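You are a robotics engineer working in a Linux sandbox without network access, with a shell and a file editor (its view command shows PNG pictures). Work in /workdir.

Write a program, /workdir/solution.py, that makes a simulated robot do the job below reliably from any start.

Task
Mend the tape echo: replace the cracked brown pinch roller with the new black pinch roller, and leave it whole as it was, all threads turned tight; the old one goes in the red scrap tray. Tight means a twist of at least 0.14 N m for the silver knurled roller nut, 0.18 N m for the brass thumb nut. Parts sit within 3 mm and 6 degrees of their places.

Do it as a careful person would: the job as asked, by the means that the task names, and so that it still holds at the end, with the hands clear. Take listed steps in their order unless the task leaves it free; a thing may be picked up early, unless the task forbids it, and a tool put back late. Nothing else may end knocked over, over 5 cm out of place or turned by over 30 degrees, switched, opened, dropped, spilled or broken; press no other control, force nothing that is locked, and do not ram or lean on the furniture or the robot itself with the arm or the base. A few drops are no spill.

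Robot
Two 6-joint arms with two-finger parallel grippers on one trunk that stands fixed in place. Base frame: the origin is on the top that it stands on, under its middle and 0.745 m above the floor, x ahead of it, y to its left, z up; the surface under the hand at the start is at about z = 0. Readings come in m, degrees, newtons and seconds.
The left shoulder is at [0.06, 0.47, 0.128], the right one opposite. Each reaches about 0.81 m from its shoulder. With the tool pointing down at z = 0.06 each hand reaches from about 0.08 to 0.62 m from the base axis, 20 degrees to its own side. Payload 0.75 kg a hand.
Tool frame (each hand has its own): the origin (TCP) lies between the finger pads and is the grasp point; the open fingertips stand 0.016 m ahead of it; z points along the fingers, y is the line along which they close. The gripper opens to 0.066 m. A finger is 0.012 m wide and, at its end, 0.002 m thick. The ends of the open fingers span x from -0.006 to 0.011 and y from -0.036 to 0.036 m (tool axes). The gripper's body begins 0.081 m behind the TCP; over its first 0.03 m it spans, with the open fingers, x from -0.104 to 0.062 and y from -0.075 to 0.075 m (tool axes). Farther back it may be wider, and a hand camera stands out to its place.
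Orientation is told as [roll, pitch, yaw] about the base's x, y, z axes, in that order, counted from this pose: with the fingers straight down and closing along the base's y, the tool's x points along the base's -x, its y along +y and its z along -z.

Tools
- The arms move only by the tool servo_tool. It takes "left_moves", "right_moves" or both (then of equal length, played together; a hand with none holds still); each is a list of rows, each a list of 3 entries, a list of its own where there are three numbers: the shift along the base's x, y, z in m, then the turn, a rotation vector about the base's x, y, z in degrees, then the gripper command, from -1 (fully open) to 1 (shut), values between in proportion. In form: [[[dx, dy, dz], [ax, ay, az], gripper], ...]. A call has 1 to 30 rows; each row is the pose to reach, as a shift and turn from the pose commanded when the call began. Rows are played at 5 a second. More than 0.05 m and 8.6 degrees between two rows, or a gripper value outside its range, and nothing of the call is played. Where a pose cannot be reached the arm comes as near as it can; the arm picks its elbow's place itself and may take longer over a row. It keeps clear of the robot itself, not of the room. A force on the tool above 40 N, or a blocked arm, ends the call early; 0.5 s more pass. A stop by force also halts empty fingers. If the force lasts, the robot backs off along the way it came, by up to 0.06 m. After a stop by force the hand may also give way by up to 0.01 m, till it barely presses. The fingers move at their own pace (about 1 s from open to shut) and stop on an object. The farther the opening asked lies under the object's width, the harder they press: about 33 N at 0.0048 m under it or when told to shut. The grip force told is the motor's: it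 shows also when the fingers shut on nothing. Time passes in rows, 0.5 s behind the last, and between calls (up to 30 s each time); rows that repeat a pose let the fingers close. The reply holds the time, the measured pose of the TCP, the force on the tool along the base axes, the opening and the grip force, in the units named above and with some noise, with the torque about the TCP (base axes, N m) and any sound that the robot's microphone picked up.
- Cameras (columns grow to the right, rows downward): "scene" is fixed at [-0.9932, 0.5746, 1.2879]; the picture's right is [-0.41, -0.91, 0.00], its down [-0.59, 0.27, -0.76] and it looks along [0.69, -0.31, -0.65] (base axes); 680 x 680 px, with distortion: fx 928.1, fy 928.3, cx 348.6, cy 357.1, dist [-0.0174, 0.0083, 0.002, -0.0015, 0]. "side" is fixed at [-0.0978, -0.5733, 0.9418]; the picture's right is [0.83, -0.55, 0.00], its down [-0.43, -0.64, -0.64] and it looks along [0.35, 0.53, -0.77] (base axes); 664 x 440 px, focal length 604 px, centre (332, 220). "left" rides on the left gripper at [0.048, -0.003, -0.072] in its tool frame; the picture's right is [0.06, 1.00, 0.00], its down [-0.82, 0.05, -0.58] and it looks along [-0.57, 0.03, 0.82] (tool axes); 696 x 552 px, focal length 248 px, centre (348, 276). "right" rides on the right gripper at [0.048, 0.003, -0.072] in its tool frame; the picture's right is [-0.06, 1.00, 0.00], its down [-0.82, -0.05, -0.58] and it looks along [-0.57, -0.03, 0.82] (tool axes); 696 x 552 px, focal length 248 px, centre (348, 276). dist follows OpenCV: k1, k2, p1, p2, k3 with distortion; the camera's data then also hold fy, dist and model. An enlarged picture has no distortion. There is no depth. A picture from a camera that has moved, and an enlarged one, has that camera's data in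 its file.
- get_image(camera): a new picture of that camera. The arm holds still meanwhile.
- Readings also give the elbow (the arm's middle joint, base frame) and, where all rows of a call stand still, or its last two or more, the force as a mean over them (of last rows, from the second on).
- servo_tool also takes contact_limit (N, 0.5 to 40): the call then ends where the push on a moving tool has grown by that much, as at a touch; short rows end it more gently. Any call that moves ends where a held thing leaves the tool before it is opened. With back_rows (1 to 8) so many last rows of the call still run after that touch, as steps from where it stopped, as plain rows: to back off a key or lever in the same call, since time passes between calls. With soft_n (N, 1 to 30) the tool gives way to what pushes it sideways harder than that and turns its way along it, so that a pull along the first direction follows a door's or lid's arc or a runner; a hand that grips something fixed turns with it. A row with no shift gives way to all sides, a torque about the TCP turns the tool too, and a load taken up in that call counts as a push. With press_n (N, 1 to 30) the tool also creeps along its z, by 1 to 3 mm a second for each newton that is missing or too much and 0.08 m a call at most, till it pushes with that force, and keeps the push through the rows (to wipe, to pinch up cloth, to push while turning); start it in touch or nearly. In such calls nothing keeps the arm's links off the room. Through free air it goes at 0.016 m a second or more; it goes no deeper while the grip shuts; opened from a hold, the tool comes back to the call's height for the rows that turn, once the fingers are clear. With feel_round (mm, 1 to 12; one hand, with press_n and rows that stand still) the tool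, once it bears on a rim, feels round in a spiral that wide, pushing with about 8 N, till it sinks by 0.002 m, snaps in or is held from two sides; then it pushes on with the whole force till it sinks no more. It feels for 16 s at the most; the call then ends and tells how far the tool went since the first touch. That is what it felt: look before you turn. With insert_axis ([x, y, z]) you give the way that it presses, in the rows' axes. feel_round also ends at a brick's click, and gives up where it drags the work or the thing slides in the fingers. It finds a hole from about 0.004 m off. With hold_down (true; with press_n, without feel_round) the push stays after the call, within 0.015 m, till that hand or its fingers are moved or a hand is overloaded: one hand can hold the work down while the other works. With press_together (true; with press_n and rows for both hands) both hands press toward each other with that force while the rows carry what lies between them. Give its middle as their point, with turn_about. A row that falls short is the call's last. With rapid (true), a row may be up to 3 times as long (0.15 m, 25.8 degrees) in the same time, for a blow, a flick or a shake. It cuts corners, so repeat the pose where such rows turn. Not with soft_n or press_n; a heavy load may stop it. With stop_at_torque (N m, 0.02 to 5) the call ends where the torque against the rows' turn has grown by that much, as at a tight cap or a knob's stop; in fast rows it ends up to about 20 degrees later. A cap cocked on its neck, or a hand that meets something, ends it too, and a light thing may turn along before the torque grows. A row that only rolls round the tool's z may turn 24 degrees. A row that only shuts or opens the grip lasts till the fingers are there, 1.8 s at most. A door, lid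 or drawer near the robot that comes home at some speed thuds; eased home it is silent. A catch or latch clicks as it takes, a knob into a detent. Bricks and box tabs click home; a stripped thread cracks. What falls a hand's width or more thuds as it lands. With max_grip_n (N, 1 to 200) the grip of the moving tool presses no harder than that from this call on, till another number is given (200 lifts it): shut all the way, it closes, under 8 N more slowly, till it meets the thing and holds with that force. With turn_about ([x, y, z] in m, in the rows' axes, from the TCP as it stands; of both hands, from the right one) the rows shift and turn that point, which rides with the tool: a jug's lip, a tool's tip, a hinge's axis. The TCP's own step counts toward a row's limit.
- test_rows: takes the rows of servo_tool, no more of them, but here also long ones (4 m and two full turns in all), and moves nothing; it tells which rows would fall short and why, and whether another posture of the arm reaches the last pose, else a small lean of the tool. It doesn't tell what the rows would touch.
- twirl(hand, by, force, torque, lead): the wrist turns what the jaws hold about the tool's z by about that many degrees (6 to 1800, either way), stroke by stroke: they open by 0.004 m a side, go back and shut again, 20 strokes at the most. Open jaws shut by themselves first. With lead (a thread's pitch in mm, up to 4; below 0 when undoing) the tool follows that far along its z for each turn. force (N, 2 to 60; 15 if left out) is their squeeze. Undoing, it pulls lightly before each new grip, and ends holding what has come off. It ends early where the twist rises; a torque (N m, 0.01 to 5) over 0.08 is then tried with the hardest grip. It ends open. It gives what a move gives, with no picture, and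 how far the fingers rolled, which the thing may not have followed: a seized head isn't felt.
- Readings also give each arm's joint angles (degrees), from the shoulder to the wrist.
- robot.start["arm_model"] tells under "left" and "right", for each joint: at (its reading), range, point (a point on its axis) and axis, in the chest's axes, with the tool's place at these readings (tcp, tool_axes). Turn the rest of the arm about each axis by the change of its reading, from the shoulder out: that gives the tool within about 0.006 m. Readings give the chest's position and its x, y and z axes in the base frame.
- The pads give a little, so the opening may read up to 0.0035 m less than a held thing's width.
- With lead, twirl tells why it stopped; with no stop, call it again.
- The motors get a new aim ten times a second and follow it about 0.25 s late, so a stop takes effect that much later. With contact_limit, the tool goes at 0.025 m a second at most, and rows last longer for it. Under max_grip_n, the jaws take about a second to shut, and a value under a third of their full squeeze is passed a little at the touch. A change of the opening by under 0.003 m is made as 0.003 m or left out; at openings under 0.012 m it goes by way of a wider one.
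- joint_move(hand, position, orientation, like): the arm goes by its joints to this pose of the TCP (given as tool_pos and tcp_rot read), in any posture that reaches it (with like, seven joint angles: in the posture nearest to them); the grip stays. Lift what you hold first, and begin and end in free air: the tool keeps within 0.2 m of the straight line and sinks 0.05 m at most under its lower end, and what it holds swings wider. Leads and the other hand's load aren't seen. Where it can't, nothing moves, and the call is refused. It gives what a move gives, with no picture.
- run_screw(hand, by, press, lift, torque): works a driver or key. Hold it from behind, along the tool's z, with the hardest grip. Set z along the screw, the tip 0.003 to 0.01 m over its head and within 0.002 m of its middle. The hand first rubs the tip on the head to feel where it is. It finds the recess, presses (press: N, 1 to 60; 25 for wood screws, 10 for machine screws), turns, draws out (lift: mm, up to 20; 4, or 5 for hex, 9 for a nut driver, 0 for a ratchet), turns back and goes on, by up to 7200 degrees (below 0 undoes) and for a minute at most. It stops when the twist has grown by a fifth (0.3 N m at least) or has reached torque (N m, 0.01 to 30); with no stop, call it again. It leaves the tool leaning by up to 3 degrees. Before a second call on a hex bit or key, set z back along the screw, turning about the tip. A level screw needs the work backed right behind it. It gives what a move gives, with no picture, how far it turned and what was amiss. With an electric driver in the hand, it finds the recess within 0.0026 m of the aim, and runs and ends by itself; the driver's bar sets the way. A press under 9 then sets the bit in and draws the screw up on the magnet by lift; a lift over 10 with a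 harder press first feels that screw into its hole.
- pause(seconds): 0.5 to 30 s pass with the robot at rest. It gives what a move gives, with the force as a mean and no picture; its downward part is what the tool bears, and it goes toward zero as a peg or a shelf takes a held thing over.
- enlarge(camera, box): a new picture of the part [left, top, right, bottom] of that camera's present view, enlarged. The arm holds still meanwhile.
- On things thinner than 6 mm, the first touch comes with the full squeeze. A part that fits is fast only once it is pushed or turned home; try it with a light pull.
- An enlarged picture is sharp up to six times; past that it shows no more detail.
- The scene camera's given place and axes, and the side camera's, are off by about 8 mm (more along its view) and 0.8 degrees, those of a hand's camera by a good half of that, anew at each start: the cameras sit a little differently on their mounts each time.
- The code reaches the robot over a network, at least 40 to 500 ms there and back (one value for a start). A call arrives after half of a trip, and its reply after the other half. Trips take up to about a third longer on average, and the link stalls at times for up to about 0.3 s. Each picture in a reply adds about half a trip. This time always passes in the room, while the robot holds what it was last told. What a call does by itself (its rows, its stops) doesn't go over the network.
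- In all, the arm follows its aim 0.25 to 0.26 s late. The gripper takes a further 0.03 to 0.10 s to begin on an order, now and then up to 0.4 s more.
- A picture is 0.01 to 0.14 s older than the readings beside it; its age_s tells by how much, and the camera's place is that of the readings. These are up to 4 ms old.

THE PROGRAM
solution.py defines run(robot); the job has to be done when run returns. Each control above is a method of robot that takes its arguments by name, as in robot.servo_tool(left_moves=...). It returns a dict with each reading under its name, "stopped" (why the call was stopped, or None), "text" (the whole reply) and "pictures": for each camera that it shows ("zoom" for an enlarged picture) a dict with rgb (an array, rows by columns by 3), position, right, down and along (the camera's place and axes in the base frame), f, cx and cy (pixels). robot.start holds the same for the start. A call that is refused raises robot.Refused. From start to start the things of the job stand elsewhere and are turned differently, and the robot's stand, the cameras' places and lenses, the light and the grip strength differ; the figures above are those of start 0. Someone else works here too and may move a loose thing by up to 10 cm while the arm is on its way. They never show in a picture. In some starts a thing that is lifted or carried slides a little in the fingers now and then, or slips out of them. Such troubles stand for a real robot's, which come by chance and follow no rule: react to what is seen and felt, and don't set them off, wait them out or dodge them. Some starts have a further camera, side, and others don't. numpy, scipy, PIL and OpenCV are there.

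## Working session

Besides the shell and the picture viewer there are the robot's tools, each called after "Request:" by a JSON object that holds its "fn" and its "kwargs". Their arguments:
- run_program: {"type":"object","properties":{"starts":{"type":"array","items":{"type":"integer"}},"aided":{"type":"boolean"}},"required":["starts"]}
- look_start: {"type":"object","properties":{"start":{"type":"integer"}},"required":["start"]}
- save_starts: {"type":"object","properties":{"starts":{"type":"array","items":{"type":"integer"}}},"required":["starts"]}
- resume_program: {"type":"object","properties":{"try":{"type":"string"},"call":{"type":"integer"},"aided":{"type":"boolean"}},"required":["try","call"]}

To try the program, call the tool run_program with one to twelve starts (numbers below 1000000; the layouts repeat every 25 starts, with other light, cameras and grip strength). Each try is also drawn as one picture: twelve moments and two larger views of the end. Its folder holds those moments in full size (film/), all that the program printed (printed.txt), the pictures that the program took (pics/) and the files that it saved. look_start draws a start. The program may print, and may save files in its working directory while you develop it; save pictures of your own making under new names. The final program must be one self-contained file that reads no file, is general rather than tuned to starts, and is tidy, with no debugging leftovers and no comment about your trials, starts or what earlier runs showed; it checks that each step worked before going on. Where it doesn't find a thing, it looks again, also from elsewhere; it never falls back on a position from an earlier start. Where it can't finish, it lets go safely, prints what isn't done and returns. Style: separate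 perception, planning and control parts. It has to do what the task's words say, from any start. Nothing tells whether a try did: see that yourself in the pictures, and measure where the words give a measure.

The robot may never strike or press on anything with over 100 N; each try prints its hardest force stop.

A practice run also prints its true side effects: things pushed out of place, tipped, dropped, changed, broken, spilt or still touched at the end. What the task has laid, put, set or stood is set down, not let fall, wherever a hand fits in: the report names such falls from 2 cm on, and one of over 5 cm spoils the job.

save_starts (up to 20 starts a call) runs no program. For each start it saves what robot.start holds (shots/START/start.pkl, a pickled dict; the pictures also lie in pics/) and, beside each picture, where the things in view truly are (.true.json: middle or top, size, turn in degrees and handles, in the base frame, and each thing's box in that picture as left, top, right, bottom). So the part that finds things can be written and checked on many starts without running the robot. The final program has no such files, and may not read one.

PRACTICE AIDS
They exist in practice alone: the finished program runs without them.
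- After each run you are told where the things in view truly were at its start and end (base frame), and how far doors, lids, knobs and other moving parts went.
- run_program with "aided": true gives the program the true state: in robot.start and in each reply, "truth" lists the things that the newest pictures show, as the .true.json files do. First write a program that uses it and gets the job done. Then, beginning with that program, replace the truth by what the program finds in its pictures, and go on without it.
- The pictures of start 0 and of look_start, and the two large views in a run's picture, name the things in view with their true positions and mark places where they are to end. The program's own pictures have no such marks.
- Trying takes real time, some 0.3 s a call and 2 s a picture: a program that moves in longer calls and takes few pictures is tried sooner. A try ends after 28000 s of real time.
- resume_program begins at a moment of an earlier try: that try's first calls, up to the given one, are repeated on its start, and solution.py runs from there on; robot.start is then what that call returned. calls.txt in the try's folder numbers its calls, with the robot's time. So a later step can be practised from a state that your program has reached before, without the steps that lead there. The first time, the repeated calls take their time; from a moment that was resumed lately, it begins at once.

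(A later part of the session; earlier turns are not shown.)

```bash
cd /workdir && cat src/c_models.py
```

```text
# ======================================================================
# Perception: the shapes of the gripper, the deck and the parts
#
# Poses are given in the deck's frame, which lies on the table under the
# middle of the lid, with x pointing away from the knobs.
# ======================================================================

FINGERTIP = 0.016
FULL_OPENING = 0.066
DECK = (-0.109, 0.061, -0.135, 0.135)
DECK_TOP = 0.070
STUDS, STUD_TOP = ((0.0, 0.076), (0.0, -0.076)), 0.1375
SPINDLE, SPINDLE_TOP = (0.0, -0.024), 0.107
CLIPS, CLIP_TOP = ((0.0, 0.046), (0.0, -0.046)), 0.077
KNOBS = ((-0.082, -0.005), (-0.082, 0.045), (-0.082, 0.095))


def finger_edges(eye):
    """The silhouette of the open fingers as their hand's camera sees it, in the tool's frame."""
    one = np.vstack([line((0.0091, 0.00015, 0.0159), (-0.0007, 0.00015, 0.0159), 0.0011, 0.002),
                     line((-0.0007, 0.00015, 0.0159), (-0.0136, 0.0037, -0.020), 0.0018, 0.002),
                     line((0.0091, 0.0024, 0.0159), (0.0148, 0.0141, -0.012), 0.0015, 0.002)])
    one[:, 1] += FULL_OPENING / 2
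    return np.vstack([one, one * [1, -1, 1, 1, -1, 1]])


def pin_edges(eye):
    """The flat tip of a stud or of the spindle."""
    return ring((0, 0, 0), 0.002, 20)


BLADE_TIP = np.array([(0.0091, 0, 0.016), (0.0091, 0.0024, 0.016), (-0.0007, 0, 0.016), (-0.0007, 0.0024, 0.016)])
BLADE_ROOT = np.array([(0.0195, 0.001, -0.035), (0.0195, 0.024, -0.035),
                       (-0.0215, 0.0045, -0.042), (-0.0215, 0.03, -0.042)])


def finger_hulls(opening):
    """Convex bodies in the tool's frame that hide what the fingers and their carriages hide."""
    carriage = np.array([(x, y, z) for x, z in ((0.022, -0.036), (0.024, -0.056), (-0.06, -0.05), (-0.06, -0.075))
                         for y in (0.002, 0.12)])
    return [(body + [0, opening / 2, 0]) * [1, side, 1]
            for body in (np.vstack([BLADE_TIP, BLADE_ROOT]), carriage) for side in (1, -1)]


def gripper_points(opening):
    """Points on those sides of the gripper that could meet something, in the tool's frame."""
    finger = np.vstack([np.linspace(BLADE_TIP, BLADE_ROOT, 12).reshape(-1, 3),
                        grid((-0.025, 0.022), (0.005, 0.04), 0.012, -0.045)]) + [0, opening / 2, 0]
    return np.vstack([finger, finger * [1, -1, 1], grid((0.04, 0.068), (-0.024, 0.024), 0.012, -0.058),
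                      outline(-0.104, 0.062, -0.075, 0.075, -0.081, 0.02, 0)[:, :3]])


WRIST = np.vstack([ring((0, 0, z), 0.045, 12)[:, :3] for z in (-0.14, -0.2)])


class Solid:
    """An upright prism with rounded corners that stands on the origin of its pose."""

    def __init__(self, place, half, height, radius=0.0):
        self.pose, self.half, self.height, self.radius = place, np.array(half, float), height, radius

    @property
    def position(self):
        return self.pose[:3, 3]

    @property
    def extent(self):
        return self.half + self.radius

    @property
    def top(self):
        return carry(self.pose, self.hull())[:, 2].max()

    def hull(self):
        """Points around its foot and its top, in its own frame."""
        rim = outline(-self.half[0], self.half[0], -self.half[1], self.half[1], 0, 0.008, 0)[:, :3] \
            if self.half.any() else ring((0, 0, 0), self.radius, 16)[:, :3]
        return np.vstack([rim, rim + [0, 0, self.height]])

    def gaps(self, points):
        """How far points lie beside it, and how far above or below it."""
        local = carry(inv(self.pose), points)
        return (np.linalg.norm(np.maximum(abs(local[..., :2]) - self.half, 0), axis=-1) - self.radius,
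                abs(local[..., 2] - self.height / 2) - self.height / 2)

    def hides(self, points, eye):
        """Which points have it between them and the eye."""
        points, eye = carry(inv(self.pose), points), carry(inv(self.pose), eye)
        ray = np.where(abs(eye - points) < 1e-9, 1e-9, eye - points)
        a = (np.r_[0.0005 - self.extent, 0] - points) / ray
        b = (np.r_[self.extent, self.height] - 0.0005 - points) / ray
        enter, leave = np.minimum(a, b).max(1), np.maximum(a, b).min(1)
        return (enter < leave) & (leave > 0.004) & (enter < 1)


def column(place, radius, height):
    return Solid(pose((*place, 0)), (0, 0), height, radius)


def block(place, half, height, radius=0.0):
    return Solid(pose((*place, 0)), half, height, radius)


def clearance(points, solids):
    """For each set of points, its least distance from the solids."""
    return np.min([np.maximum(*solid.gaps(points)) for solid in solids], axis=(0, -1))


def rectangle(half_x, half_y, z, step=0.004):
    return outline(-half_x, half_x, -half_y, half_y, z, step)


# The mast and the arms' bases in the base frame, with the room that the robot keeps around them.
ROBOT_BODY = ([column((0, 0), 0.06, 0.11), column((0, 0), 0.047, 0.7)]
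              + [block((0.06, y), (0.054, 0.039), 0.078, 0.056) for y in (-0.47, 0.47)]
              + [column((0.06, y), 0.05, 0.3) for y in (-0.47, 0.47)])

DECK_BODY = block((np.mean(DECK[:2]), 0), (np.ptp(DECK[:2]) / 2, DECK[3]), DECK_TOP)
DECK_FITTINGS = ([column(stud, 0.003, STUD_TOP) for stud in STUDS] + [column(knob, 0.012, 0.088) for knob in KNOBS]
                 + [column(SPINDLE, 0.003, SPINDLE_TOP), block((0, 0.018), (0.005, 0.025), 0.091)]
                 + [block(clip, (0.021, 0.002), CLIP_TOP) for clip in CLIPS])
DECK_RIM = outline(*DECK, DECK_TOP - 0.003)
DECK_PLATE = np.vstack([rectangle(0.0524, 0.0954, DECK_TOP), rectangle(0.0272, 0.053, DECK_TOP)])
DECK_WELL = rectangle(0.0242, 0.0502, DECK_TOP)


class Part(Solid):
    """A thing to be found. Its pose is where it was last seen, home is where it belongs.

    Its mouth is the point at which its pins enter it, and pin_top is how high those stand.
    """

    SQUEEZE = 32
    ASIDE = 0.005          # seen no farther from its home, it can only be on its pins
    TELLING_SHARE = 0.68   # so many of its edges tell it from other things

    def __init__(self, name, home, pin_top, half, height, radius=0.0):
        super().__init__(None if home is None else pose(home), half, height, radius)
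        self.name, self.home, self.pin_top = name, self.pose, pin_top
        self.mouth = np.zeros(3)
        self.last_pose = None

    def forget(self):
        """It is no longer where it was seen."""
        if self.pose is not None:
            self.last_pose, self.pose = self.pose, None

    @property
    def on_pins(self):
        return self.home is not None and self.pose is not None and norm((self.pose - self.home)[:2, 3]) < self.ASIDE

    @property
    def at_home(self):
        return self.on_pins and abs(self.pose - self.home)[2, 3] < 0.003 and lean_of(self.pose) < np.radians(3)

    @property
    def perch(self):
        """Its height when it rests on the tips of its pins."""
        return self.pin_top - self.mouth[2]

    def solids(self):
        return [self]

    def has_colour(self, colour):
        return True


class Disc(Part):
    """A nut, the spacer or a roller. Its frame lies in the middle of its lower face."""

    BORE, SQUEEZE = 0.00325, 25

    def __init__(self, name, home, pin_top, radius, height, hub=None, bevel=0.0):
        super().__init__(name, home, pin_top, (0, 0), height, radius)
        self.width, self.grip_depth = 2 * radius - 0.0017, height - 0.002
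        self.face = np.vstack([ring((0, 0, height - bevel), radius, 48)]
                              + [ring((0, 0, height), r, 20) for r in (self.BORE, hub) if r])
        self.foot = ring((0, 0, bevel), radius, 48)

    def model(self, eye):
        sight = eye - self.foot[:, :3]
        facing = (self.foot[:, :2] / self.radius * sight[:, :2]).sum(1) > 0.15 * np.linalg.norm(sight, axis=1)
        return np.vstack([self.face, self.foot[facing]])

    def rests(self):
        """The ways it may lie: flat, or leaning on something."""
        return [np.eye(4)] + [pose((0, 0, 0.003), turn([0.55 * np.cos(a), 0.55 * np.sin(a), 0]))
                              for a in np.radians(np.arange(0, 360, 45))]


class Nut(Disc):
    """A disc with a thread. tight is the twist that it needs."""

    BORE, PITCH, TURNS, SQUEEZE = 0.0035, 0.001, 6.4, 32

    def __init__(self, name, home, pin_top, radius, tight):
        super().__init__(name, home, pin_top, radius, 0.011)
        self.tight = tight

    @property
    def on_thread(self):
        return self.on_pins and self.position[2] < self.perch - 0.003

    @property
    def turns(self):
        """How many turns it is from its seat."""
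        return (self.pose - self.home)[2, 3] / self.PITCH

    def undone_by(self, turns):
        """Its pose on the thread so many turns from its seat."""
        return raised(self.home, self.PITCH * np.clip(turns, 0, self.TURNS))


class Box(Part):
    """A part with square corners. Its frame lies in the middle of its lower side."""

    TELLING_SHARE = 0.8

    def __init__(self, name, home, pin_top, half, height):
        super().__init__(name, home, pin_top, half, height)
        self.width, self.grip_depth = 2 * half[0] - 0.001, 0.02
        self.face = rectangle(*half, height)
        self.foot = rectangle(*half, 0)
        self.outward = np.cross(self.foot[:, 3:], [0, 0, 1.0])

    def model(self, eye):
        sight = eye - self.foot[:, :3]
        facing = (self.outward * sight).sum(1) > 0.08 * np.linalg.norm(sight, axis=1)
        return np.vstack([self.face, self.foot[facing]])

    def rests(self):
        return [flat_pose((0, 0, 0), yaw) for yaw in np.radians(np.arange(-90, 90, 10))]


class Lid(Box):
    """A box with a handle on top and two holes for the studs."""

    HANDLE, HANDLE_HEIGHT = (0.0065, 0.028), 0.022

    def __init__(self, name, home, pin_top, half, height):
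        super().__init__(name, home, pin_top, half, height)
        self.width, self.grip_depth = 2 * self.HANDLE[1], 0.02
        self.mouth = np.array([0, 0, height - 0.005])
        self.face = np.vstack([self.face] + [ring((*stud, height), 0.004, 10) for stud in STUDS])
        self.handle = Solid(pose((0, 0, height)), self.HANDLE, self.HANDLE_HEIGHT)

    def model(self, eye):
        edges = super().model(eye)
        return edges[~self.handle.hides(edges[:, :3], eye)]

    def solids(self):
        return [self, Solid(self.pose @ self.handle.pose, self.HANDLE, self.HANDLE_HEIGHT)]


class Tray(Box):
    """A red box that is open at the top. The inner edge of its rim is the one that shows best."""

    FLOOR, WALL, TELLING_SHARE = 0.004, 0.0025, 0.68

    def __init__(self, name, half, height):
        super().__init__(name, None, None, half, height)
        self.face = rectangle(*(self.half - self.WALL), height)

    def solids(self):
        x, y = self.half - 0.002
        walls = [((side * x, 0), (0.002, y)) for side in (1, -1)] + [((0, side * y), (x, 0.002)) for side in (1, -1)]
        return [Solid(self.pose @ pose((*place, 0)), half, self.height) for place, half in walls]

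    def holds(self, part):
        return self.gaps(part.position)[0] <= 0 and part.position[2] < self.height

    def has_colour(self, colour):
        red, green, blue = colour
        return red > 1.3 * green and red - green > 2.5 * (green - blue)


class Leaflet(Box):
    """A card that stands on the table and leans back along its x axis. It is only to be kept clear of."""

    LEAN, STEPS = 0.134, 6

    def __init__(self, name, half, height):
        super().__init__(name, None, None, half, height)

    def solids(self):
        """Steps that enclose it, with a margin."""
        shifts = np.arange(self.STEPS) / self.STEPS * self.LEAN / 2
        return [Solid(self.pose @ pose((shift, 0, 0)), self.half + [-shift, 0.015], self.height * (k + 1) / self.STEPS,
                      0.004) for k, shift in enumerate(shifts)]


class Bench:
    """The deck and the parts, as they were last seen."""

    def __init__(self):
        self.thumb_nuts = [Nut(f"{side} brass thumb nut", (*stud, 0.125), STUD_TOP, 0.01385, tight=0.18)
                           for side, stud in zip(("left", "right"), STUDS)]
        self.lid = Lid("lid", (0, 0, DECK_TOP), STUD_TOP, (0.05, 0.0932), 0.055)
        self.cover = Box("head cover", (0, 0, DECK_TOP), CLIP_TOP, (0.024, 0.05), 0.046)
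        self.roller_nut = Nut("silver roller nut", (*SPINDLE, 0.098), SPINDLE_TOP, 0.0123, tight=0.14)
        self.spacer = Disc("spacer", (*SPINDLE, 0.088), SPINDLE_TOP, 0.0109, 0.010)
        self.old_roller, self.new_roller = [
            Disc(f"{age} roller", (*SPINDLE, 0.074), SPINDLE_TOP, 0.016, 0.014, hub=0.0075, bevel=0.0013)
            for age in ("old", "new")]
        self.new_roller.pose = None
        self.tray = Tray("scrap tray", (0.05, 0.06), 0.03)
        self.leaflet = Leaflet("leaflet", (0.0965, 0.21), 0.265)
        self.parts = [*self.thumb_nuts, self.lid, self.cover, self.roller_nut, self.spacer,
                      self.old_roller, self.new_roller, self.tray, self.leaflet]
        self.table = TableMap()

    def solids(self, without=None):
        standing = [part for part in self.parts if part.pose is not None and part is not without]
        return [DECK_BODY] + DECK_FITTINGS + [solid for part in standing for solid in part.solids()]

    def supposing(self, part, place):
        """The bench as it would be with a part laid at a place."""
        bench, laid = copy(self), copy(part)
        laid.pose = place
        bench.parts = [laid if other is part else other for other in self.parts]
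        return bench

    def follow_deck(self, shift):
        """Carries what lies on the table over into the frame of a deck that has been moved."""
        for thing in self.parts + [self.table]:
            if thing.pose is not None and thing.pose[2, 3] < DECK_TOP / 2:
                thing.pose = shift @ thing.pose

    def support(self, places, without=None):
        """The height of the broad surface under each place."""
        height = np.zeros(len(places))
        for solid in self.solids(without):
            if solid.extent.min() > 0.02:
                height = np.where(solid.gaps(places)[0] <= 0, np.maximum(height, solid.top), height)
        return height

    def deck_model(self, eye, bare=False):
        """The edges that an eye can see of the deck and, unless it is taken bare, of what is fastened on it."""
        if bare:
            middle = []
        elif self.lid.at_home:
            middle = [carry_edges(self.lid.pose, rectangle(*self.lid.half, z)) for z in (0, self.lid.height)]
        elif self.cover.at_home:
            middle = [rectangle(*self.cover.half, DECK_TOP + self.cover.height)]
        else:
            middle = [DECK_WELL]
        edges = np.vstack([DECK_RIM, DECK_PLATE, *middle])
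        for part in self.parts:
            if part.pose is not None:
                for solid in part.solids():
                    edges = edges[~solid.hides(edges[:, :3], eye)]
        return edges
```

```bash
cd /workdir && cat src/b_edges.py src/d_find.py; cat src/dev.py src/x1.py src/res.py
```

```text
# ======================================================================
# Perception: fitting edge models to pictures
# ======================================================================

def line(start, end, step=0.004, trim=0.003):
    """Samples along a straight edge, as rows of point and tangent."""
    start, end = np.array(start, float), np.array(end, float)
    length = norm(end - start)
    tangent = (end - start) / length
    along = np.linspace(trim, length - trim, max(2, int(length / step)))
    return np.hstack([start + along[:, None] * tangent, np.tile(tangent, (len(along), 1))])


def outline(x0, x1, y0, y1, z, step=0.004, trim=0.003):
    corners = [(x0, y0, z), (x1, y0, z), (x1, y1, z), (x0, y1, z)]
    return np.vstack([line(corners[i - 1], corners[i], step, trim) for i in range(4)])


def ring(centre, radius, count=32):
    angle = np.arange(count) * 2 * np.pi / count
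    radial = np.stack([np.cos(angle), np.sin(angle), 0 * angle], 1)
    return np.hstack([centre + radius * radial, np.cross([0, 0, 1.0], radial)])


def carry_edges(matrix, edges):
    return np.hstack([carry(matrix, edges[:, :3]), edges[:, 3:] @ matrix[:3, :3].T])


class Picture:
    """A picture, its camera, and a mask of the pixels that show the room."""

    def __init__(self, data):
        self.rgb = np.asarray(data["rgb"])
        self.image = cv2.GaussianBlur(self.rgb.astype(np.float32), (0, 0), 0.7)
        self.f = float(data["f"])
        self.centre = np.array([data["cx"], data["cy"]]) - 0.5
        u, _, v = np.linalg.svd(np.array([data["right"], data["down"], data["along"]]).T)
        self.told = pose(data["position"], u @ v)
        self.camera = self.told
        self.clear = np.zeros(self.rgb.shape[:2], np.uint8)
        self.clear[4:-4, 4:-4] = 1

    def pixels(self, seen):
        """Pixels of points given in the camera's frame."""
        return seen[..., :2] / np.maximum(seen[..., 2:], 1e-3) * self.f + self.centre

    def project(self, points):
        return self.pixels(carry(inv(self.camera), points))

    def shows(self, pixels, mask=None):
        mask = self.clear if mask is None else mask
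        index = np.round(pixels).astype(int)
        return mask[index[..., 1].clip(0, mask.shape[0] - 1), index[..., 0].clip(0, mask.shape[1] - 1)] > 0

    def colour_at(self, points):
        pixels = self.project(points)
        colours = self.sample(self.image, pixels[None])[0]
        return np.median(colours[self.shows(pixels)] if self.shows(pixels).any() else colours, 0)

    def cover(self, points, margin=4):
        """Masks the convex hull of some points."""
        hull = cv2.convexHull(self.project(points).clip(-20000, 20000).astype(np.int32))
        cv2.fillConvexPoly(self.clear, hull, 0)
        cv2.polylines(self.clear, [hull], True, 0, 2 * margin)

    def sample(self, image, pixels):
        pixels = pixels.astype(np.float32)
        return cv2.remap(image, pixels[..., 0], pixels[..., 1], cv2.INTER_LINEAR)

    def edge_field(self, blur):
        """Edge strength by direction (doubled angle), evened out between strong and faint edges."""
        image = cv2.GaussianBlur(self.image, (0, 0), 0.7)
        gx, gy = cv2.Sobel(image, -1, 1, 0) / 8, cv2.Sobel(image, -1, 0, 1) / 8
        xx, xy, yy = (gx * gx).sum(2), (gx * gy).sum(2), (gy * gy).sum(2)
        weight = self.clear / (xx + yy + 9)
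        return cv2.GaussianBlur(np.dstack([(xx - yy) * weight, 2 * xy * weight]), (0, 0), blur) * blur

    def edges_near(self, pixels, normals, reach):
        """The offset along each normal to the best edge within reach, and that edge's contrast."""
        steps = np.arange(-reach - 1, reach + 1.01, 0.5)
        sideways = normals[:, ::-1] * [-1, 1]
        profile = sum(self.sample(self.image, (pixels + k * sideways)[:, None] + steps[:, None] * normals[:, None])
                      for k in (-1.2, 0, 1.2)) / 3
        slope = np.linalg.norm(profile[:, 2:] - profile[:, :-2], axis=2)
        before, here, after, steps = slope[:, :-2], slope[:, 1:-1], slope[:, 2:], steps[2:-2]
        merit = ((here > before) & (here >= after)) * np.sqrt(here) * np.exp(-0.5 * (steps / reach) ** 2)
        best = (np.arange(len(pixels)), merit.argmax(1))
        bend = np.minimum(before[best] - 2 * here[best] + after[best], -1e-6)
        fraction = np.clip(0.5 * (before[best] - after[best]) / bend, -1, 1)
        return steps[best[1]] + 0.5 * fraction, np.where(merit[best] > 0, here[best], 0)


class Fit:
    """Fits a model's pose in the camera's frame to the edges of a picture.

    model(eye) gives the edge samples that can be seen from a point of the model's frame.
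    spread is the uncertainty of the guess: shifts along and turns about the model's axes,
    the turns taken about the pivot.
    """

    def __init__(self, picture, model, guess, spread, pivot=(0, 0, 0)):
        self.picture, self.model, self.guess = picture, model, guess
        self.spread, self.pivot = np.array(spread, float), np.array(pivot, float)
        self.state = np.zeros(6)
        self.matched, self.share, self.covariance = 0, 0.0, np.diag(self.spread ** 2)

    @property
    def pose(self):
        rotation = turn(self.state[3:])
        return self.guess @ pose(self.pivot + self.state[:3] - rotation @ self.pivot, rotation)

    @property
    def place(self):
        """The model's pose in the frame in which the camera is given."""
        return self.picture.camera @ self.pose

    def _pixels(self, points, states):
        rotations = Rotation.from_rotvec(states[:, 3:]).as_matrix()
        moved = (points - self.pivot) @ rotations.transpose(0, 2, 1) + self.pivot + states[:, None, :3]
        return self.picture.pixels(carry(self.guess, moved))

    def _samples(self):
        placed = self.pose
        edges = self.model(inv(placed)[:3, 3])
        seen = carry(placed, edges[:, :3])
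        pixels = self.picture.pixels(seen)
        tangents = self.picture.pixels(carry(placed, edges[:, :3] + 1e-4 * edges[:, 3:])) - pixels
        tangents /= np.linalg.norm(tangents, axis=1)[:, None] + 1e-12
        keep = (seen[:, 2] > 0.02) & self.picture.shows(pixels)
        return edges[keep, :3], pixels[keep], tangents[keep, ::-1] * [1, -1]

    def search(self, blurs=(4, 4, 3, 3, 2, 2, 1.4, 1.4, 1, 1), crowd=600):
        """Looks for the best pose all over the spread, by evolving a crowd of poses."""
        points, _, normals = self._samples()
        if len(points) < 8:
            return self
        facing = np.stack([normals[:, 0] ** 2 - normals[:, 1] ** 2, 2 * normals[:, 0] * normals[:, 1]], 1)
        random = np.random.default_rng(0)
        states = random.normal(size=(4 * crowd, 6)) * self.spread
        fields = {blur: self.picture.edge_field(blur) for blur in set(blurs)}
        for blur in blurs:
            merit = (self.picture.sample(fields[blur], self._pixels(points, states)) * facing).sum(2)
            merit = merit.clip(0).mean(1) - 0.003 * ((states / self.spread) ** 2).sum(1)
            best = states[np.argsort(-merit)[:crowd // 8]]
            a, b, c = best[random.integers(len(best), size=(3, crowd))]
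            states = np.vstack([best, a + 0.5 * (b - c) + 0.02 * self.spread * random.normal(size=(crowd, 6))])
        self.state = best[0]
        return self

    def refine(self, reaches=(4, 3, 2)):
        """Snaps the model onto the nearest edges and counts the samples that found one."""
        prior = np.diag(self.spread ** -2.0)
        for reach in reaches:
            points, pixels, normals = self._samples()
            expected = len(points)
            if expected < 8:
                self.matched, self.share = 0, 0.0
                return self
            offsets, contrast = self.picture.edges_near(pixels, normals, reach)
            keep = contrast > 2.5
            points, normals, found = points[keep], normals[keep], (pixels + offsets[:, None] * normals)[keep]
            for step in range(6):
                probes = self.state + np.vstack([np.zeros(6), 1e-6 * np.eye(6)])
                misses = ((self._pixels(points, probes) - found) * normals).sum(2)
                miss, slope = misses[0], (misses[1:] - misses[0]).T / 1e-6
                weight = (1 + (miss / max(0.7, 0.6 * reach * 0.7 ** step)) ** 2) ** -2 * 2
                information = slope.T @ (slope * weight[:, None]) + prior
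                self.state = self.state - np.linalg.solve(information, slope.T @ (weight * miss) + prior @ self.state)
        self.matched = int((abs(miss) < 1.0).sum())
        self.share = self.matched / expected
        self.covariance = inv(information)
        return self

    @property
    def doubt(self):
        """How uncertain the pivot's place is after the fit."""
        return float(np.sqrt(np.trace(self.covariance[:3, :3])))


# ======================================================================
# Perception: finding things
# ======================================================================

COARSE = (10, 8, 8, 6, 6, 4, 4, 3, 3, 2, 2, 1.4, 1)
FINE = (3, 3, 2, 2, 1.4, 1)

# A box that is seen so near its own pose can only be sitting on its pins.
SEATED = np.array([0.004, 0.004, 0.0015, 0.05, 0.05, 0.05])


def sweep(picture, model, rests, places, blur, count, is_round=False):
    """Tries a model in every way of lying at every place, and gives the likeliest poses.

    A round thing has edges in all directions, so edges that all run one way count against it.
    """
    eye = picture.camera[:3, 3]
    steep = np.linalg.norm((eye - places)[:, :2], axis=1) < 1.1 * (eye - places)[:, 2]
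    places = places[steep & (abs(picture.project(places) - picture.centre) < picture.centre).all(1)]
    field = picture.edge_field(blur)
    merits = np.zeros((len(rests), len(places)))
    tiles = np.floor(places[:, :2] / 0.08) @ [1, 100]
    for tile in np.unique(tiles):
        some = places[tiles == tile]
        for k, rest in enumerate(rests):
            edges = model(carry(inv(rest), eye - some.mean(0)))[::3]
            pixels = picture.project(some[:, None] + carry(rest, edges[:, :3]))
            along = picture.project(some[:, None] + carry(rest, edges[:, :3] + 0.001 * edges[:, 3:])) - pixels
            along = along @ [1, 1j]
            across = -(along / (abs(along) + 1e-9)) ** 2
            agreement = (picture.sample(field, pixels) @ [1, -1j] * across).real.clip(0)
            merits[k, tiles == tile] = agreement.mean(1) - is_round * abs((agreement * across).mean(1))
    merit, found = merits.max(0), []
    while len(found) < count and (merit > 0).any():
        k = merit.argmax()
        found.append(pose(places[k]) @ rests[merits[:, k].argmax()])
        merit[np.linalg.norm(places - places[k], axis=1) < 0.022] = 0
    return found


def fit_in(picture, model, guess, spread, pivot, blurs):
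    """Fits a model near a guessed pose."""
    return Fit(picture, model, inv(picture.camera) @ guess, spread, pivot).search(blurs).refine()


def find_fingers(picture, mount):
    """Fits the open fingers in a picture of their own camera, which sits about at a pose on the hand."""
    spread = [0.005, 0.004, 0.006, 0.006, 0.006, 0.006]
    return Fit(picture, finger_edges, inv(mount), spread, mount[:3, 3]).search(COARSE[1:]).refine()


def find_deck(picture, bench, places):
    """Searches a whole picture for the deck."""
    rests = [flat_pose((0, 0, -DECK_TOP), yaw) for yaw in np.radians(np.arange(-180, 180, 10))]
    fits = [fit_in(picture, bench.deck_model, guess, [0.01, 0.01, 0.008, 0.05, 0.05, 0.08], (0, 0, 0.1), COARSE)
            for guess in sweep(picture, bench.deck_model, rests, places + [0, 0, DECK_TOP], 5, 6)]
    fits = [fit for fit in fits if fit.share > 0.82 and fit.matched > 170]
    return max(fits, key=lambda fit: fit.matched * fit.share ** 2, default=None)


def fit_part(picture, part, guess, shift, height, lean, blurs=FINE, share=0.6):
    """Fits a part near a guessed pose, and gives None unless most of its edges are there."""
    spin = 1e-4 if isinstance(part, Disc) else max(lean, 10 * shift)
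    if isinstance(part, Tray):
        guess, height, lean = at_height(guess, 0), 0.0015, 0.02
    fit = fit_in(picture, part.model, guess, [shift, shift, height, lean, lean, spin], (0, 0, part.height), blurs)
    if lean_of(fit.place) > np.radians(60):
        share = 0.85
    found = fit.share > share and fit.matched > 30 and abs(fit.state[2]) < 0.003 + 4 * height
    return fit if found and part.has_colour(picture.colour_at(carry(fit.place, part.face[:, :3] * 0.7))) else None


def evened_out(part, place, bench, eye):
    """A pose at which a part was seen, corrected where it plainly lies flat, on its pins or on a broad surface."""
    flat = levelled(place @ pose((0, 0, part.height))) @ pose((0, 0, -part.height))
    if isinstance(part, Tray):
        return at_height(flat, 0)
    if isinstance(part, Box) and (abs(twist(place, part.home)) < SEATED).all():
        return part.home
    lies_flat = lean_of(place) < np.radians(7 if isinstance(part, Disc) else 2)
    place = flat if lies_flat else place
    on_pins = norm((place - part.home)[:2, 3]) < part.ASIDE
    support = part.home[2, 3] if on_pins else bench.support(place[None, :3, 3], part)[0]
    sunk = support - carry(place, part.hull())[:, 2].min()
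    if support > 0 and lies_flat and abs(sunk) < (0.003 if isinstance(part, Disc) else 0.0012):
        return at_height(place, support)
    if support > 0 and isinstance(part, Disc) and not on_pins and 0 < sunk < 0.012 and lean_of(place) < np.radians(15):
        sight = eye - carry(place, (0, 0, part.height))
        return pose(sight * sunk / sight[2]) @ place
    return place


def find_play(picture, bench, pivot):
    """The pose of the lid, which sits on its studs with some play, as seen against the bare deck."""
    deck = fit_in(picture, partial(bench.deck_model, bare=True), np.eye(4), [0.002] * 3 + [0.012] * 3, pivot, FINE)
    if deck.share > 0.62:
        picture.camera = inv(deck.pose)
    lid = fit_in(picture, bench.lid.model, bench.lid.home, [0.002, 0.002, 1e-4, 1e-4, 1e-4, 0.02], (0, 0, 0), FINE)
    found = lid.share > 0.6 and norm(lid.state[:2]) < 0.003
    return at_height(levelled(lid.place), DECK_TOP) if found else bench.lid.home


def find_pin(picture, part):
    """Where the tip of a part's pin is seen, or None."""
    guess = at_height(part.home, part.pin_top)
    fit = fit_in(picture, pin_edges, guess, [0.0012, 0.0012] + [1e-4] * 4, (0, 0, 0), (1.4, 1.4, 1, 1, 0.7, 0.7))
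    return fit.place[:3, 3] if fit.matched >= 17 and norm(fit.state[:2]) < 0.004 else None


def likely_poses(picture, part, bench, around, reach):
    """Where in a picture a part might lie, within reach of a point."""
    step = 0.004 if isinstance(part, Disc) else 0.008
    places = around * [1, 1, 0] + grid((-reach, reach), (-reach, reach), step)
    places[:, 2] = np.maximum(bench.support(places, part), 0.004)
    for other in bench.solids(part):
        if other.radius > 0.01:
            beside = (other.gaps(places)[0] > 0.008) | (places[:, 2] > other.top)
            places = places[beside & ~other.hides(places + [0, 0, part.height], picture.camera[:3, 3])]
    blur = np.clip(0.4 * step * picture.f / (picture.camera[2, 3] - 0.03), 1.2, 5)
    return sweep(picture, part.model, part.rests(), places, blur, 4, isinstance(part, Disc))


class TableMap:
    """How far each place on the table lies from anything that is not bare table."""

    CELL, REACH = 0.004, 0.8

    def __init__(self):
        side = round(2 * self.REACH / self.CELL) + 1
        self.pose, self.room = np.eye(4), np.zeros((side, side))

    def add(self, picture):
        span = (-self.REACH, self.REACH)
        bare = self._bare(picture, carry(self.pose, grid(span, span, self.CELL))).reshape(self.room.shape)
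        self._measure(bare | (self.room > 0))

    def strike(self, points):
        """Notes that the table is not bare at some places."""
        self.room[self._cells(points)] = 0
        self._measure(self.room > 0)

    def _measure(self, bare):
        self.room = cv2.distanceTransform(bare.astype(np.uint8), cv2.DIST_L2, 5) * self.CELL

    @staticmethod
    def _bare(picture, places):
        """Bare table is the widest warm and bright patch that has no edges but those of its grain."""
        shade = cv2.GaussianBlur(np.log(picture.image + 20), (0, 0), 1.0)
        slope = np.sqrt((cv2.Sobel(shade, -1, 1, 0) ** 2 + cv2.Sobel(shade, -1, 0, 1) ** 2).mean(2)) / 8
        red, green, blue = picture.image.transpose(2, 0, 1)
        warm = (red > 0.35 * np.percentile(red[picture.clear > 0], 85)) & (red > 0.9 * green) & (red > 1.1 * blue)
        smooth = cv2.erode(((slope < 0.016) & warm) * picture.clear, np.ones((3, 3)))
        labels, stats = cv2.connectedComponentsWithStats(smooth, connectivity=4)[1:3]
        areas = np.r_[0, stats[1:, cv2.CC_STAT_AREA]]
        patch = (areas[labels] > max(0.4 * areas.max(), 1)).astype(np.uint8)
        patch = cv2.morphologyEx(patch, cv2.MORPH_CLOSE, np.ones((13, 13))) * (slope < 0.04) * picture.clear
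        sight = places - picture.camera[:3, 3]
        steep = np.linalg.norm(sight[:, :2], axis=1) < -1.5 * sight[:, 2]
        return steep & picture.shows(picture.project(places), patch)

    def _cells(self, points):
        cells = (carry(inv(self.pose), points)[..., :2] + self.REACH) / self.CELL
        index = np.round(cells).astype(int).clip(0, len(self.room) - 1)
        return index[..., 0], index[..., 1]

    def room_at(self, points):
        return self.room[self._cells(points)]


def find_leaflet(bench, frame):
    """The pose at which the leaflet, facing the robot, best fills a gap in the bare table; or None."""
    x, y = bench.leaflet.half
    inside = np.vstack([rectangle(x - 0.003, y - 0.003, 0, 0.02)[:, :3], grid((-x / 2, x / 2), (0.03 - y, y), 0.05)])
    around = outline(-x - 0.014, x, -y - 0.014, y + 0.014, 0, 0.02)[:, :3]
    around = around[around[:, 0] < x / 2]
    places, best, found = carry(frame, grid((0.35, 0.7), (-0.6, 0.6), 0.006)) * [1, 1, 0], 0.25, None
    for yaw in yaw_of(frame) + np.radians(np.arange(-36, 37, 1.5)):
        under, beside = [places[:, None] + points @ turn([0, 0, yaw]).T for points in (inside, around)]
        taken = (bench.table.room_at(under) > 0) | (DECK_BODY.gaps(under)[0] <= 0)
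        merit = (bench.table.room_at(beside) > 0).mean(1) - 4 * taken.mean(1)
        if merit.max() > best:
            best, found = merit.max(), flat_pose(places[merit.argmax()], yaw)
    return found

import pickle as _pickle, functools as _ft, traceback as _tb
class Logged:
    def __init__(self, robot, n=0):
        self._r = robot; self.start = robot.start; self.Refused = robot.Refused
        self._f = open('log.pkl','wb'); self.n = n; self.truth = {}; self.depth=0
        self._t = open('trace.txt','w'); self.clock = 0; self.npic=0
        self._dump('start', {}, robot.start)
        globals()['DEV'] = self
    def _dump(self, name, kw, r):
        rr = {k:v for k,v in r.items() if k!='pictures'}
        rr['pictures'] = {c:{a:b for a,b in p.items() if a!='rgb'} for c,p in r.get('pictures',{}).items()}
        _pickle.dump((self.n,name,kw,rr), self._f); self._f.flush()
        self.clock = r.get('clock', self.clock)
        self.truth = r.get('truth') or self.truth
    def note(self, *a):
        a=['['+' '.join('%.1f'%v for v in np.ravel(x))+']' if isinstance(x,(np.ndarray,list)) else ('%.3g'%x if isinstance(x,float) else x) for x in a]
        print(self.n,'%.0fs'%self.clock,' '*self.depth,*a,file=self._t,flush=True)
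    def __getattr__(self, name):
        def call(**kw):
            self.n += 1
            r = getattr(self._r,name)(**kw)
            self._dump(name,kw,r)
            extra=[l for l in r['text'].split('\n') if l and not l.startswith(('left_','right_','clock','chest','left joints','right joints','taken')) and 'of its own' not in l and 'stops so far' not in l and not r.get('pictures')]
            if r['stopped'] or extra: self.note('<'+name+'>', 'STOP '+str(r['stopped']) if r['stopped'] else '', ' | '.join(x for x in extra if x!=r['stopped'] and str(r['stopped']) not in x)[:300])
            return r
        return call
def mm(tw): return np.r_[tw[:3]*1000,np.degrees(tw[3:])]
def _pp(T): return 'None' if T is None else '(%.1f %.1f %.1f y%.0f l%.1f)'%(*(T[:3,3]*1000),np.degrees(yaw_of(T)),np.degrees(lean_of(T)))
def _hs(h): r=h.reply; d=h.side; return '%s %s F%s Mz%.2f w%.1f g%.0f'%(d[0],_pp(h.pose),np.round(r[d+'_ft_force']).astype(int).tolist(),r[d+'_moment'][2],1000*r[d+'_gripper_width'],r[d+'_grasp_force'])
def _wrap(owner,name,after=None,before=None):
    f=getattr(owner,name) if owner else globals()[name]
    @_ft.wraps(f)
    def g(*a,**k):
        if before: DEV.note('>'+name,before(*a,**k)); DEV.depth+=1
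        n0=DEV.n
        try: r=f(*a,**k)
        finally:
            if before: DEV.depth-=1
        if after:
            t=after(r,DEV.n-n0,*a,**k)
            if t: DEV.note(name,*t)
        return r
    if owner: setattr(owner,name,g)
    else: globals()[name]=g
_wrap(None,'fit_in',lambda f,n,p,model,*a:(getattr(getattr(model,'__self__',0),'name','deck'),mm(f.state),'m%d s%.2f d%.1f'%(f.matched,f.share,f.doubt*1000)))
_wrap(Hand,'nudge',lambda r,n,h,g,*a,**k: VERBOSE and (mm(h.error(g)),_hs(h)))
_wrap(Hand,'settle',lambda r,n,h,g,*a,**k: n and (n,mm(h.error(g))))
_wrap(Hand,'advance',lambda r,n,h,s,*a,**k:(n,'of %.1f left %.1f'%(norm(s)*1e3,r*1e3),_hs(h)))
_wrap(Hand,'roll',lambda r,n,h,*a,**k:('q6 %.1f lead %.1f'%(np.degrees(h.joints[5]),np.degrees(h.lead[5])),_hs(h)))
_wrap(Hand,'grip',lambda r,n,h,*a,**k:(_hs(h),))
_wrap(Worker,'travel',lambda r,n,w,g:(n,_pp(g),'miss %.1f'%(1e3*w.hand.miss(g))))
_wrap(Worker,'see_load',lambda r,n,w,p:('held',_pp(w.hand.held)))
_wrap(Worker,'_note',lambda r,n,w,p,T:(p.name,_pp(p.pose)))
_wrap(Worker,'calibrate',lambda r,n,w,v:(np.degrees(w.hand.offsets),mm(twist(w.hand.mount,w.hand.told_mount)),_pp(inv(w.hand.frame))))
_wrap(None,'find_fingers',lambda f,n,*a:('s%.2f'%f.share,))
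_wrap(None,'find_leaflet',lambda T,n,*a:(_pp(T),))
_wrap(Worker,'find_mount',lambda r,n,w:(mm(twist(w.hand.mount,w.hand.told_mount)),))
_wrap(Worker,'comes_away',lambda r,n,w,*a:(r,_hs(w.hand)))
_wrap(Worker,'sight_pin',lambda r,n,w,p,*a:(r,))
_wrap(Worker,'_adopt_landmark',lambda r,n,w,s,t:((s-t)*1e3,))
_wrap(None,'find_play',lambda T,n,*a:(_pp(T),))
_wrap(Hand,'press_till',lambda r,n,h,*a,**k:(r,n,_hs(h)))
_wrap(Worker,'stroke',lambda r,n,w,*a,**k:(r[0],r[1]))
_wrap(Worker,'line_up',lambda r,n,w,*a,**k:(n,'load',_pp(w.hand.pose@w.hand.held)))
_wrap(Worker,'lower_to',lambda r,n,w,h,*a,**k:('%.1f: load'%(h*1e3),_pp(w.hand.pose@w.hand.held)))
for _n in ('reach_for','search','unscrew','screw_down','tighten','start_thread'): _wrap(Worker,_n,None,lambda w,p,*a:p.name)
_wrap(Worker,'slip_on',None,lambda w,h:'')
_wrap(Hand,'bear_down',lambda r,n,h,*a,**k:(_hs(h),))
for _n in ('put',): _wrap(Worker,_n,None,lambda w,p,*a:_pp(p))
class _P(_pickle.Pickler):
    def persistent_id(s,o):
        if isinstance(o,Logged): return 'robot'
        if o is DEV.Refused: return 'Setback'
        if isinstance(o,type) and globals().get(o.__name__) is o and o.__module__==__name__: return o.__name__
class _U(_pickle.Unpickler):
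    def persistent_load(s,i): return DEV if i=='robot' else globals()[i]
def checkpoint(job,k):
    job.right.hand.grip((1-job.right.hand.command)/2*FULL_OPENING)
    _P(open('ck%d.pkl'%k,'wb')).dump((DEV.n,job)); DEV.note('CHECKPOINT',k)
def restore(robot,path):
    Logged(robot); n,job=_U(open(path,'rb')).load(); DEV.n=n
    for w in (job.right,job.left):
        h=w.hand
        if not hasattr(h.arm,'senses'):
            a=h.arm; s=a.senses=np.array([-1,1,1,-1,1,-1]) if h.side=='left' else np.ones(6)
            a.axes=a.axes*s[:,None]; a.rest=a.rest*s; a.limits=np.sort(a.limits*s[:,None],1); h.offsets=h.offsets*s; h.friction.state[:,0]*=s
        h.sounds=getattr(h,'sounds',set()); w.fixed_at=getattr(w,'fixed_at',np.inf); h._take(robot.start)
    for a,b in zip(job.bench.parts,Bench().parts): a.__class__=b.__class__; a.__dict__.update({k:v for k,v in b.__dict__.items() if k not in ('pose','last_pose')})
    if not hasattr(job.bench,'leaflet'): job.bench.leaflet=Bench().leaflet; job.bench.parts.append(job.bench.leaflet); job.bench.leaflet.pose=find_leaflet(job.bench,job.right.hand.frame)
    job.setbacks=(Setback,robot.Refused); job.busy=getattr(job,'busy',job.right)
    return job

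import builtins as _b
def print(*a,**k):
    if k.get('file'): return _b.print(*a,**k)
    DEV.note('PRINT',*a)
    if DEV.nprint<14: _b.print(DEV.n,*[str(x)[:110] for x in a])
    DEV.nprint+=1
def run(robot):
    first=0; last=LAST
    if RESUME and robot.start['clock']>0: 
        at=RESUME[min(RESUME,key=lambda c:abs(c-robot.start['clock']))]
        job=restore(robot,'/workdir/runs/%s/ck%d.pkl'%at[:2]); first=at[1]; last=at[2]
    else: job=Repair(Logged(robot))
    DEV.nprint=0
    for k,(name,step) in list(enumerate(job.steps()))[first:last]:
        DEV.note('=====',k,name)
        try: ok=job.attempt(job.regain_deck,step)
        except Exception as e:
            DEV.note(_tb.format_exc()); print('crashed',name,repr(e)[:200]); return
        if not ok:
            print('NOT DONE',name); job.give_up(); return
        checkpoint(job,k+1)
    print('done')
RESUME=None
VERBOSE=True
LAST=None
```

```bash
cd /workdir && ls runs | tail -14; grep -n "PRINT" runs/035_start93/trace.txt; cat tr.sh
```

```text
034_start68
034_start69
035_start76
035_start77
035_start78
035_start79
035_start80
035_start84
035_start85
035_start87
035_start88
035_start89
035_start91
035_start93
786:564 1209s  PRINT Setback: the lid slipped out of the fingers
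804:585 1248s  PRINT Setback: the fingers met something at the lid
817:603 1280s  PRINT Setback: the fingers met something at the lid
1148:831 1741s  PRINT done
#!/bin/bash
# tr.sh run from to [exclude regex]
awk -v a=$2 -v b=$3 '$1+0>=a && $1+0<=b' runs/$1/trace.txt | grep -Ev "${4:-^$}" | cut -c1-175
```

```bash
cd /workdir && ./tr.sh 035_start93 552 625
```

```text
552 1185s   fit_in lid [0.7 4.3 2.1 -0.1 -0.5 0.8] m127 s1.00 d0.2
552 1185s   _note lid (171.0 3.5 2.5 y1 l0.0)
554 1190s   settle 2 [0.2 -0.0 1.7 -0.1 -0.4 0.2]
555 1190s   fit_in lid [-0.8 0.1 0.0 -0.1 -0.5 -0.2] m122 s0.99 d0.2
555 1190s   _note lid (170.2 3.5 2.5 y1 l0.0)
556 1192s   nudge [0.1 -0.4 1.3 -0.2 -0.6 0.0] r (184.4 4.0 98.2 y1 l20.6) F[3, 4, 1] Mz0.00 w65.8 g0
556 1192s   settle 1 [0.1 -0.4 1.3 -0.2 -0.6 0.0]
559 1199s   advance 3 of 23.8 left -0.9 r (175.4 2.3 75.2 y1 l20.7) F[-5, -5, -2] Mz0.00 w65.8 g0
560 1200s   nudge [0.4 1.0 0.3 -0.0 -0.7 0.0] r (175.5 2.5 75.7 y1 l20.7) F[-1, -2, 0] Mz-0.02 w65.8 g0
561 1202s   nudge [-1.6 -0.2 1.1 -0.3 0.1 0.1] r (177.4 3.7 75.0 y0 l19.9) F[-1, -1, -1] Mz-0.02 w65.8 g0
562 1204s   nudge [0.0 -0.4 0.0 -0.3 -0.4 0.1] r (175.9 3.9 76.0 y1 l20.4) F[-3, -3, -1] Mz-0.02 w65.8 g0
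562 1204s   settle 3 [0.0 -0.4 0.0 -0.3 -0.4 0.1]
563 1206s  grip r (176.4 3.9 76.1 y1 l20.2) F[-4, -6, 0] Mz-0.03 w55.4 g33
563 1206s  >slip_on 
564 1209s   <servo_tool> STOP stopped in row 10 (right hand): the held thing left the tool; the commanded pose is now the measured one 
564 1209s  PRINT Setback: the lid slipped out of the fingers
565 1211s  grip r (175.1 3.7 181.3 y1 l13.8) F[-6, -7, -4] Mz0.00 w13.9 g0
566 1213s  >search lid
568 1217s   travel 2 (183.6 7.3 224.0 y26 l0.9) miss 0.5
569 1217s   fit_in lid [3.0 -0.1 -2.8 0.0 -0.4 2.8] m118 s0.98 d0.4
569 1217s   _note lid (206.3 -5.9 1.2 y-17 l0.0)
569 1217s  >reach_for lid
570 1221s   travel 1 (228.0 -12.6 121.7 y-17 l15.8) miss 1.3
571 1221s   fit_in lid [-0.8 -1.3 2.0 0.1 -0.6 -0.2] m128 s0.99 d0.2
571 1221s   _note lid (205.2 -6.9 3.2 y-17 l0.0)
574 1228s   nudge [2.5 0.2 5.1 -0.1 -1.2 0.1] r (216.8 -11.5 96.0 y-18 l21.2) F[-4, -3, -2] Mz0.00 w66.0 g0
576 1232s   nudge [2.9 2.8 1.7 0.5 -1.1 0.1] r (216.4 -13.9 99.3 y-18 l20.9) F[-4, -3, -2] Mz-0.03 w66.0 g0
576 1232s   settle 5 [2.9 2.8 1.7 0.5 -1.1 0.1]
577 1232s   fit_in lid [4.1 -8.2 -0.9 0.5 -0.2 -1.1] m111 s1.00 d0.2
577 1232s   _note lid (206.6 -15.9 2.3 y-19 l0.0)
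580 1238s   nudge [1.6 -0.8 3.6 0.0 -0.6 0.1] r (218.6 -19.6 95.6 y-19 l20.6) F[8, 7, 1] Mz0.02 w66.0 g0
582 1242s   settle 5 [2.3 2.2 -2.4 0.3 -0.5 0.2]
585 1248s   advance 3 of 26.9 left 20.0 r (213.9 -21.4 95.4 y-18 l20.1) F[-8, -8, 1] Mz-0.02 w65.8 g0
585 1248s  PRINT Setback: the fingers met something at the lid
586 1250s  >reach_for lid
588 1254s   travel 2 (228.1 -23.1 122.7 y-18 l15.8) miss 4.1
589 1254s   fit_in lid [-4.5 5.4 0.8 0.1 -0.5 0.7] m129 s0.99 d0.2
589 1254s   _note lid (204.1 -9.3 3.0 y-18 l0.0)
593 1262s   nudge [4.8 1.3 4.6 0.1 -1.9 -0.4] r (213.6 -15.0 96.1 y-17 l21.8) F[-4, -4, -2] Mz-0.01 w66.0 g0
594 1264s   settle 5 [-0.9 -0.6 -8.0 0.0 0.6 -0.3]
595 1264s   fit_in lid [4.2 -7.5 0.7 0.5 -0.4 -0.9] m118 s1.00 d0.2
595 1264s   _note lid (205.8 -17.7 3.7 y-19 l0.0)
598 1270s   nudge [1.6 -1.1 13.2 0.2 -1.7 0.0] r (218.0 -21.1 87.3 y-19 l21.5) F[2, 1, -1] Mz0.00 w66.0 g0
600 1274s   nudge [0.1 2.4 -2.0 0.7 0.1 0.1] r (219.1 -24.5 102.7 y-19 l19.7) F[-4, -5, -2] Mz-0.02 w66.0 g0
600 1274s   settle 5 [0.1 2.4 -2.0 0.7 0.1 0.1]
603 1280s   advance 3 of 27.2 left 18.2 r (214.6 -23.1 94.7 y-19 l19.1) F[-4, -3, 2] Mz-0.04 w66.0 g0
603 1280s  PRINT Setback: the fingers met something at the lid
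604 1283s  >reach_for lid
606 1286s   travel 2 (227.2 -25.0 124.2 y-19 l15.8) miss 1.7
607 1286s   fit_in lid [-4.8 7.3 -0.8 0.1 -0.5 1.1] m130 s1.00 d0.2
607 1286s   _note lid (203.6 -9.2 2.8 y-18 l0.0)
609 1291s   nudge [2.8 2.5 1.4 0.5 -1.1 -0.0] r (214.9 -16.0 99.3 y-18 l20.9) F[-3, -4, -2] Mz-0.04 w66.0 g0
610 1293s   nudge [0.3 -0.5 4.5 -0.2 -0.5 0.0] r (217.1 -13.2 96.2 y-18 l20.5) F[2, 2, -2] Mz-0.01 w66.0 g0
612 1296s   nudge [-1.3 -1.8 -3.7 -0.3 0.9 -0.1] r (218.4 -11.9 104.6 y-18 l19.2) F[6, 7, 2] Mz0.01 w66.0 g0
612 1296s   settle 5 [-1.3 -1.8 -3.7 -0.3 0.9 -0.1]
613 1296s   fit_in lid [1.7 -2.9 0.6 0.2 -0.5 -0.3] m121 s1.00 d0.2
613 1296s   _note lid (204.3 -12.5 3.5 y-18 l0.0)
615 1300s   nudge [-0.9 -0.9 -4.2 -0.2 0.6 0.1] r (218.5 -16.0 104.7 y-18 l19.4) F[1, 1, 0] Mz0.01 w66.0 g0
616 1302s   settle 3 [-0.1 0.2 -1.9 0.1 0.2 0.3]
619 1309s   advance 3 of 26.8 left -1.2 r (211.2 -13.4 75.3 y-18 l19.8) F[8, 7, 1] Mz0.05 w66.0 g0
620 1311s   nudge [1.1 0.1 1.0 0.5 -0.6 0.0] r (208.7 -14.3 75.9 y-18 l20.4) F[-2, -2, -1] Mz-0.01 w66.0 g0
621 1313s   nudge [0.4 -0.1 0.8 0.4 -0.3 0.1] r (209.3 -14.0 76.1 y-18 l20.2) F[-1, -2, -1] Mz-0.02 w66.0 g0
621 1313s   settle 2 [0.4 -0.1 0.8 0.4 -0.3 0.1]
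622 1314s  grip r (208.8 -14.0 76.2 y-18 l20.3) F[7, 7, 4] Mz0.08 w55.4 g32
622 1314s  >slip_on 
624 1323s   travel 2 (4.7 -0.0 170.8 y-0 l20.3) miss 2.8
625 1323s   fit_in lid [-2.3 -0.0 -0.2 0.0 -0.5 0.0] m107 s0.96 d0.2
625 1323s   fit_in lid [-2.2 0.1 -0.3 -0.0 -0.3 0.1] m104 s0.94 d0.2
625 1323s   fit_in lid [-2.2 0.1 -0.3 -0.0 -0.3 0.1] m104 s0.94 d0.2
625 1323s   see_load held (-19.1 0.6 70.9 y-0 l20.6)
625 1323s   fit_in deck [0.9 -0.5 0.6 -0.2 -0.2 0.2] m77 s1.00 d2.1
```

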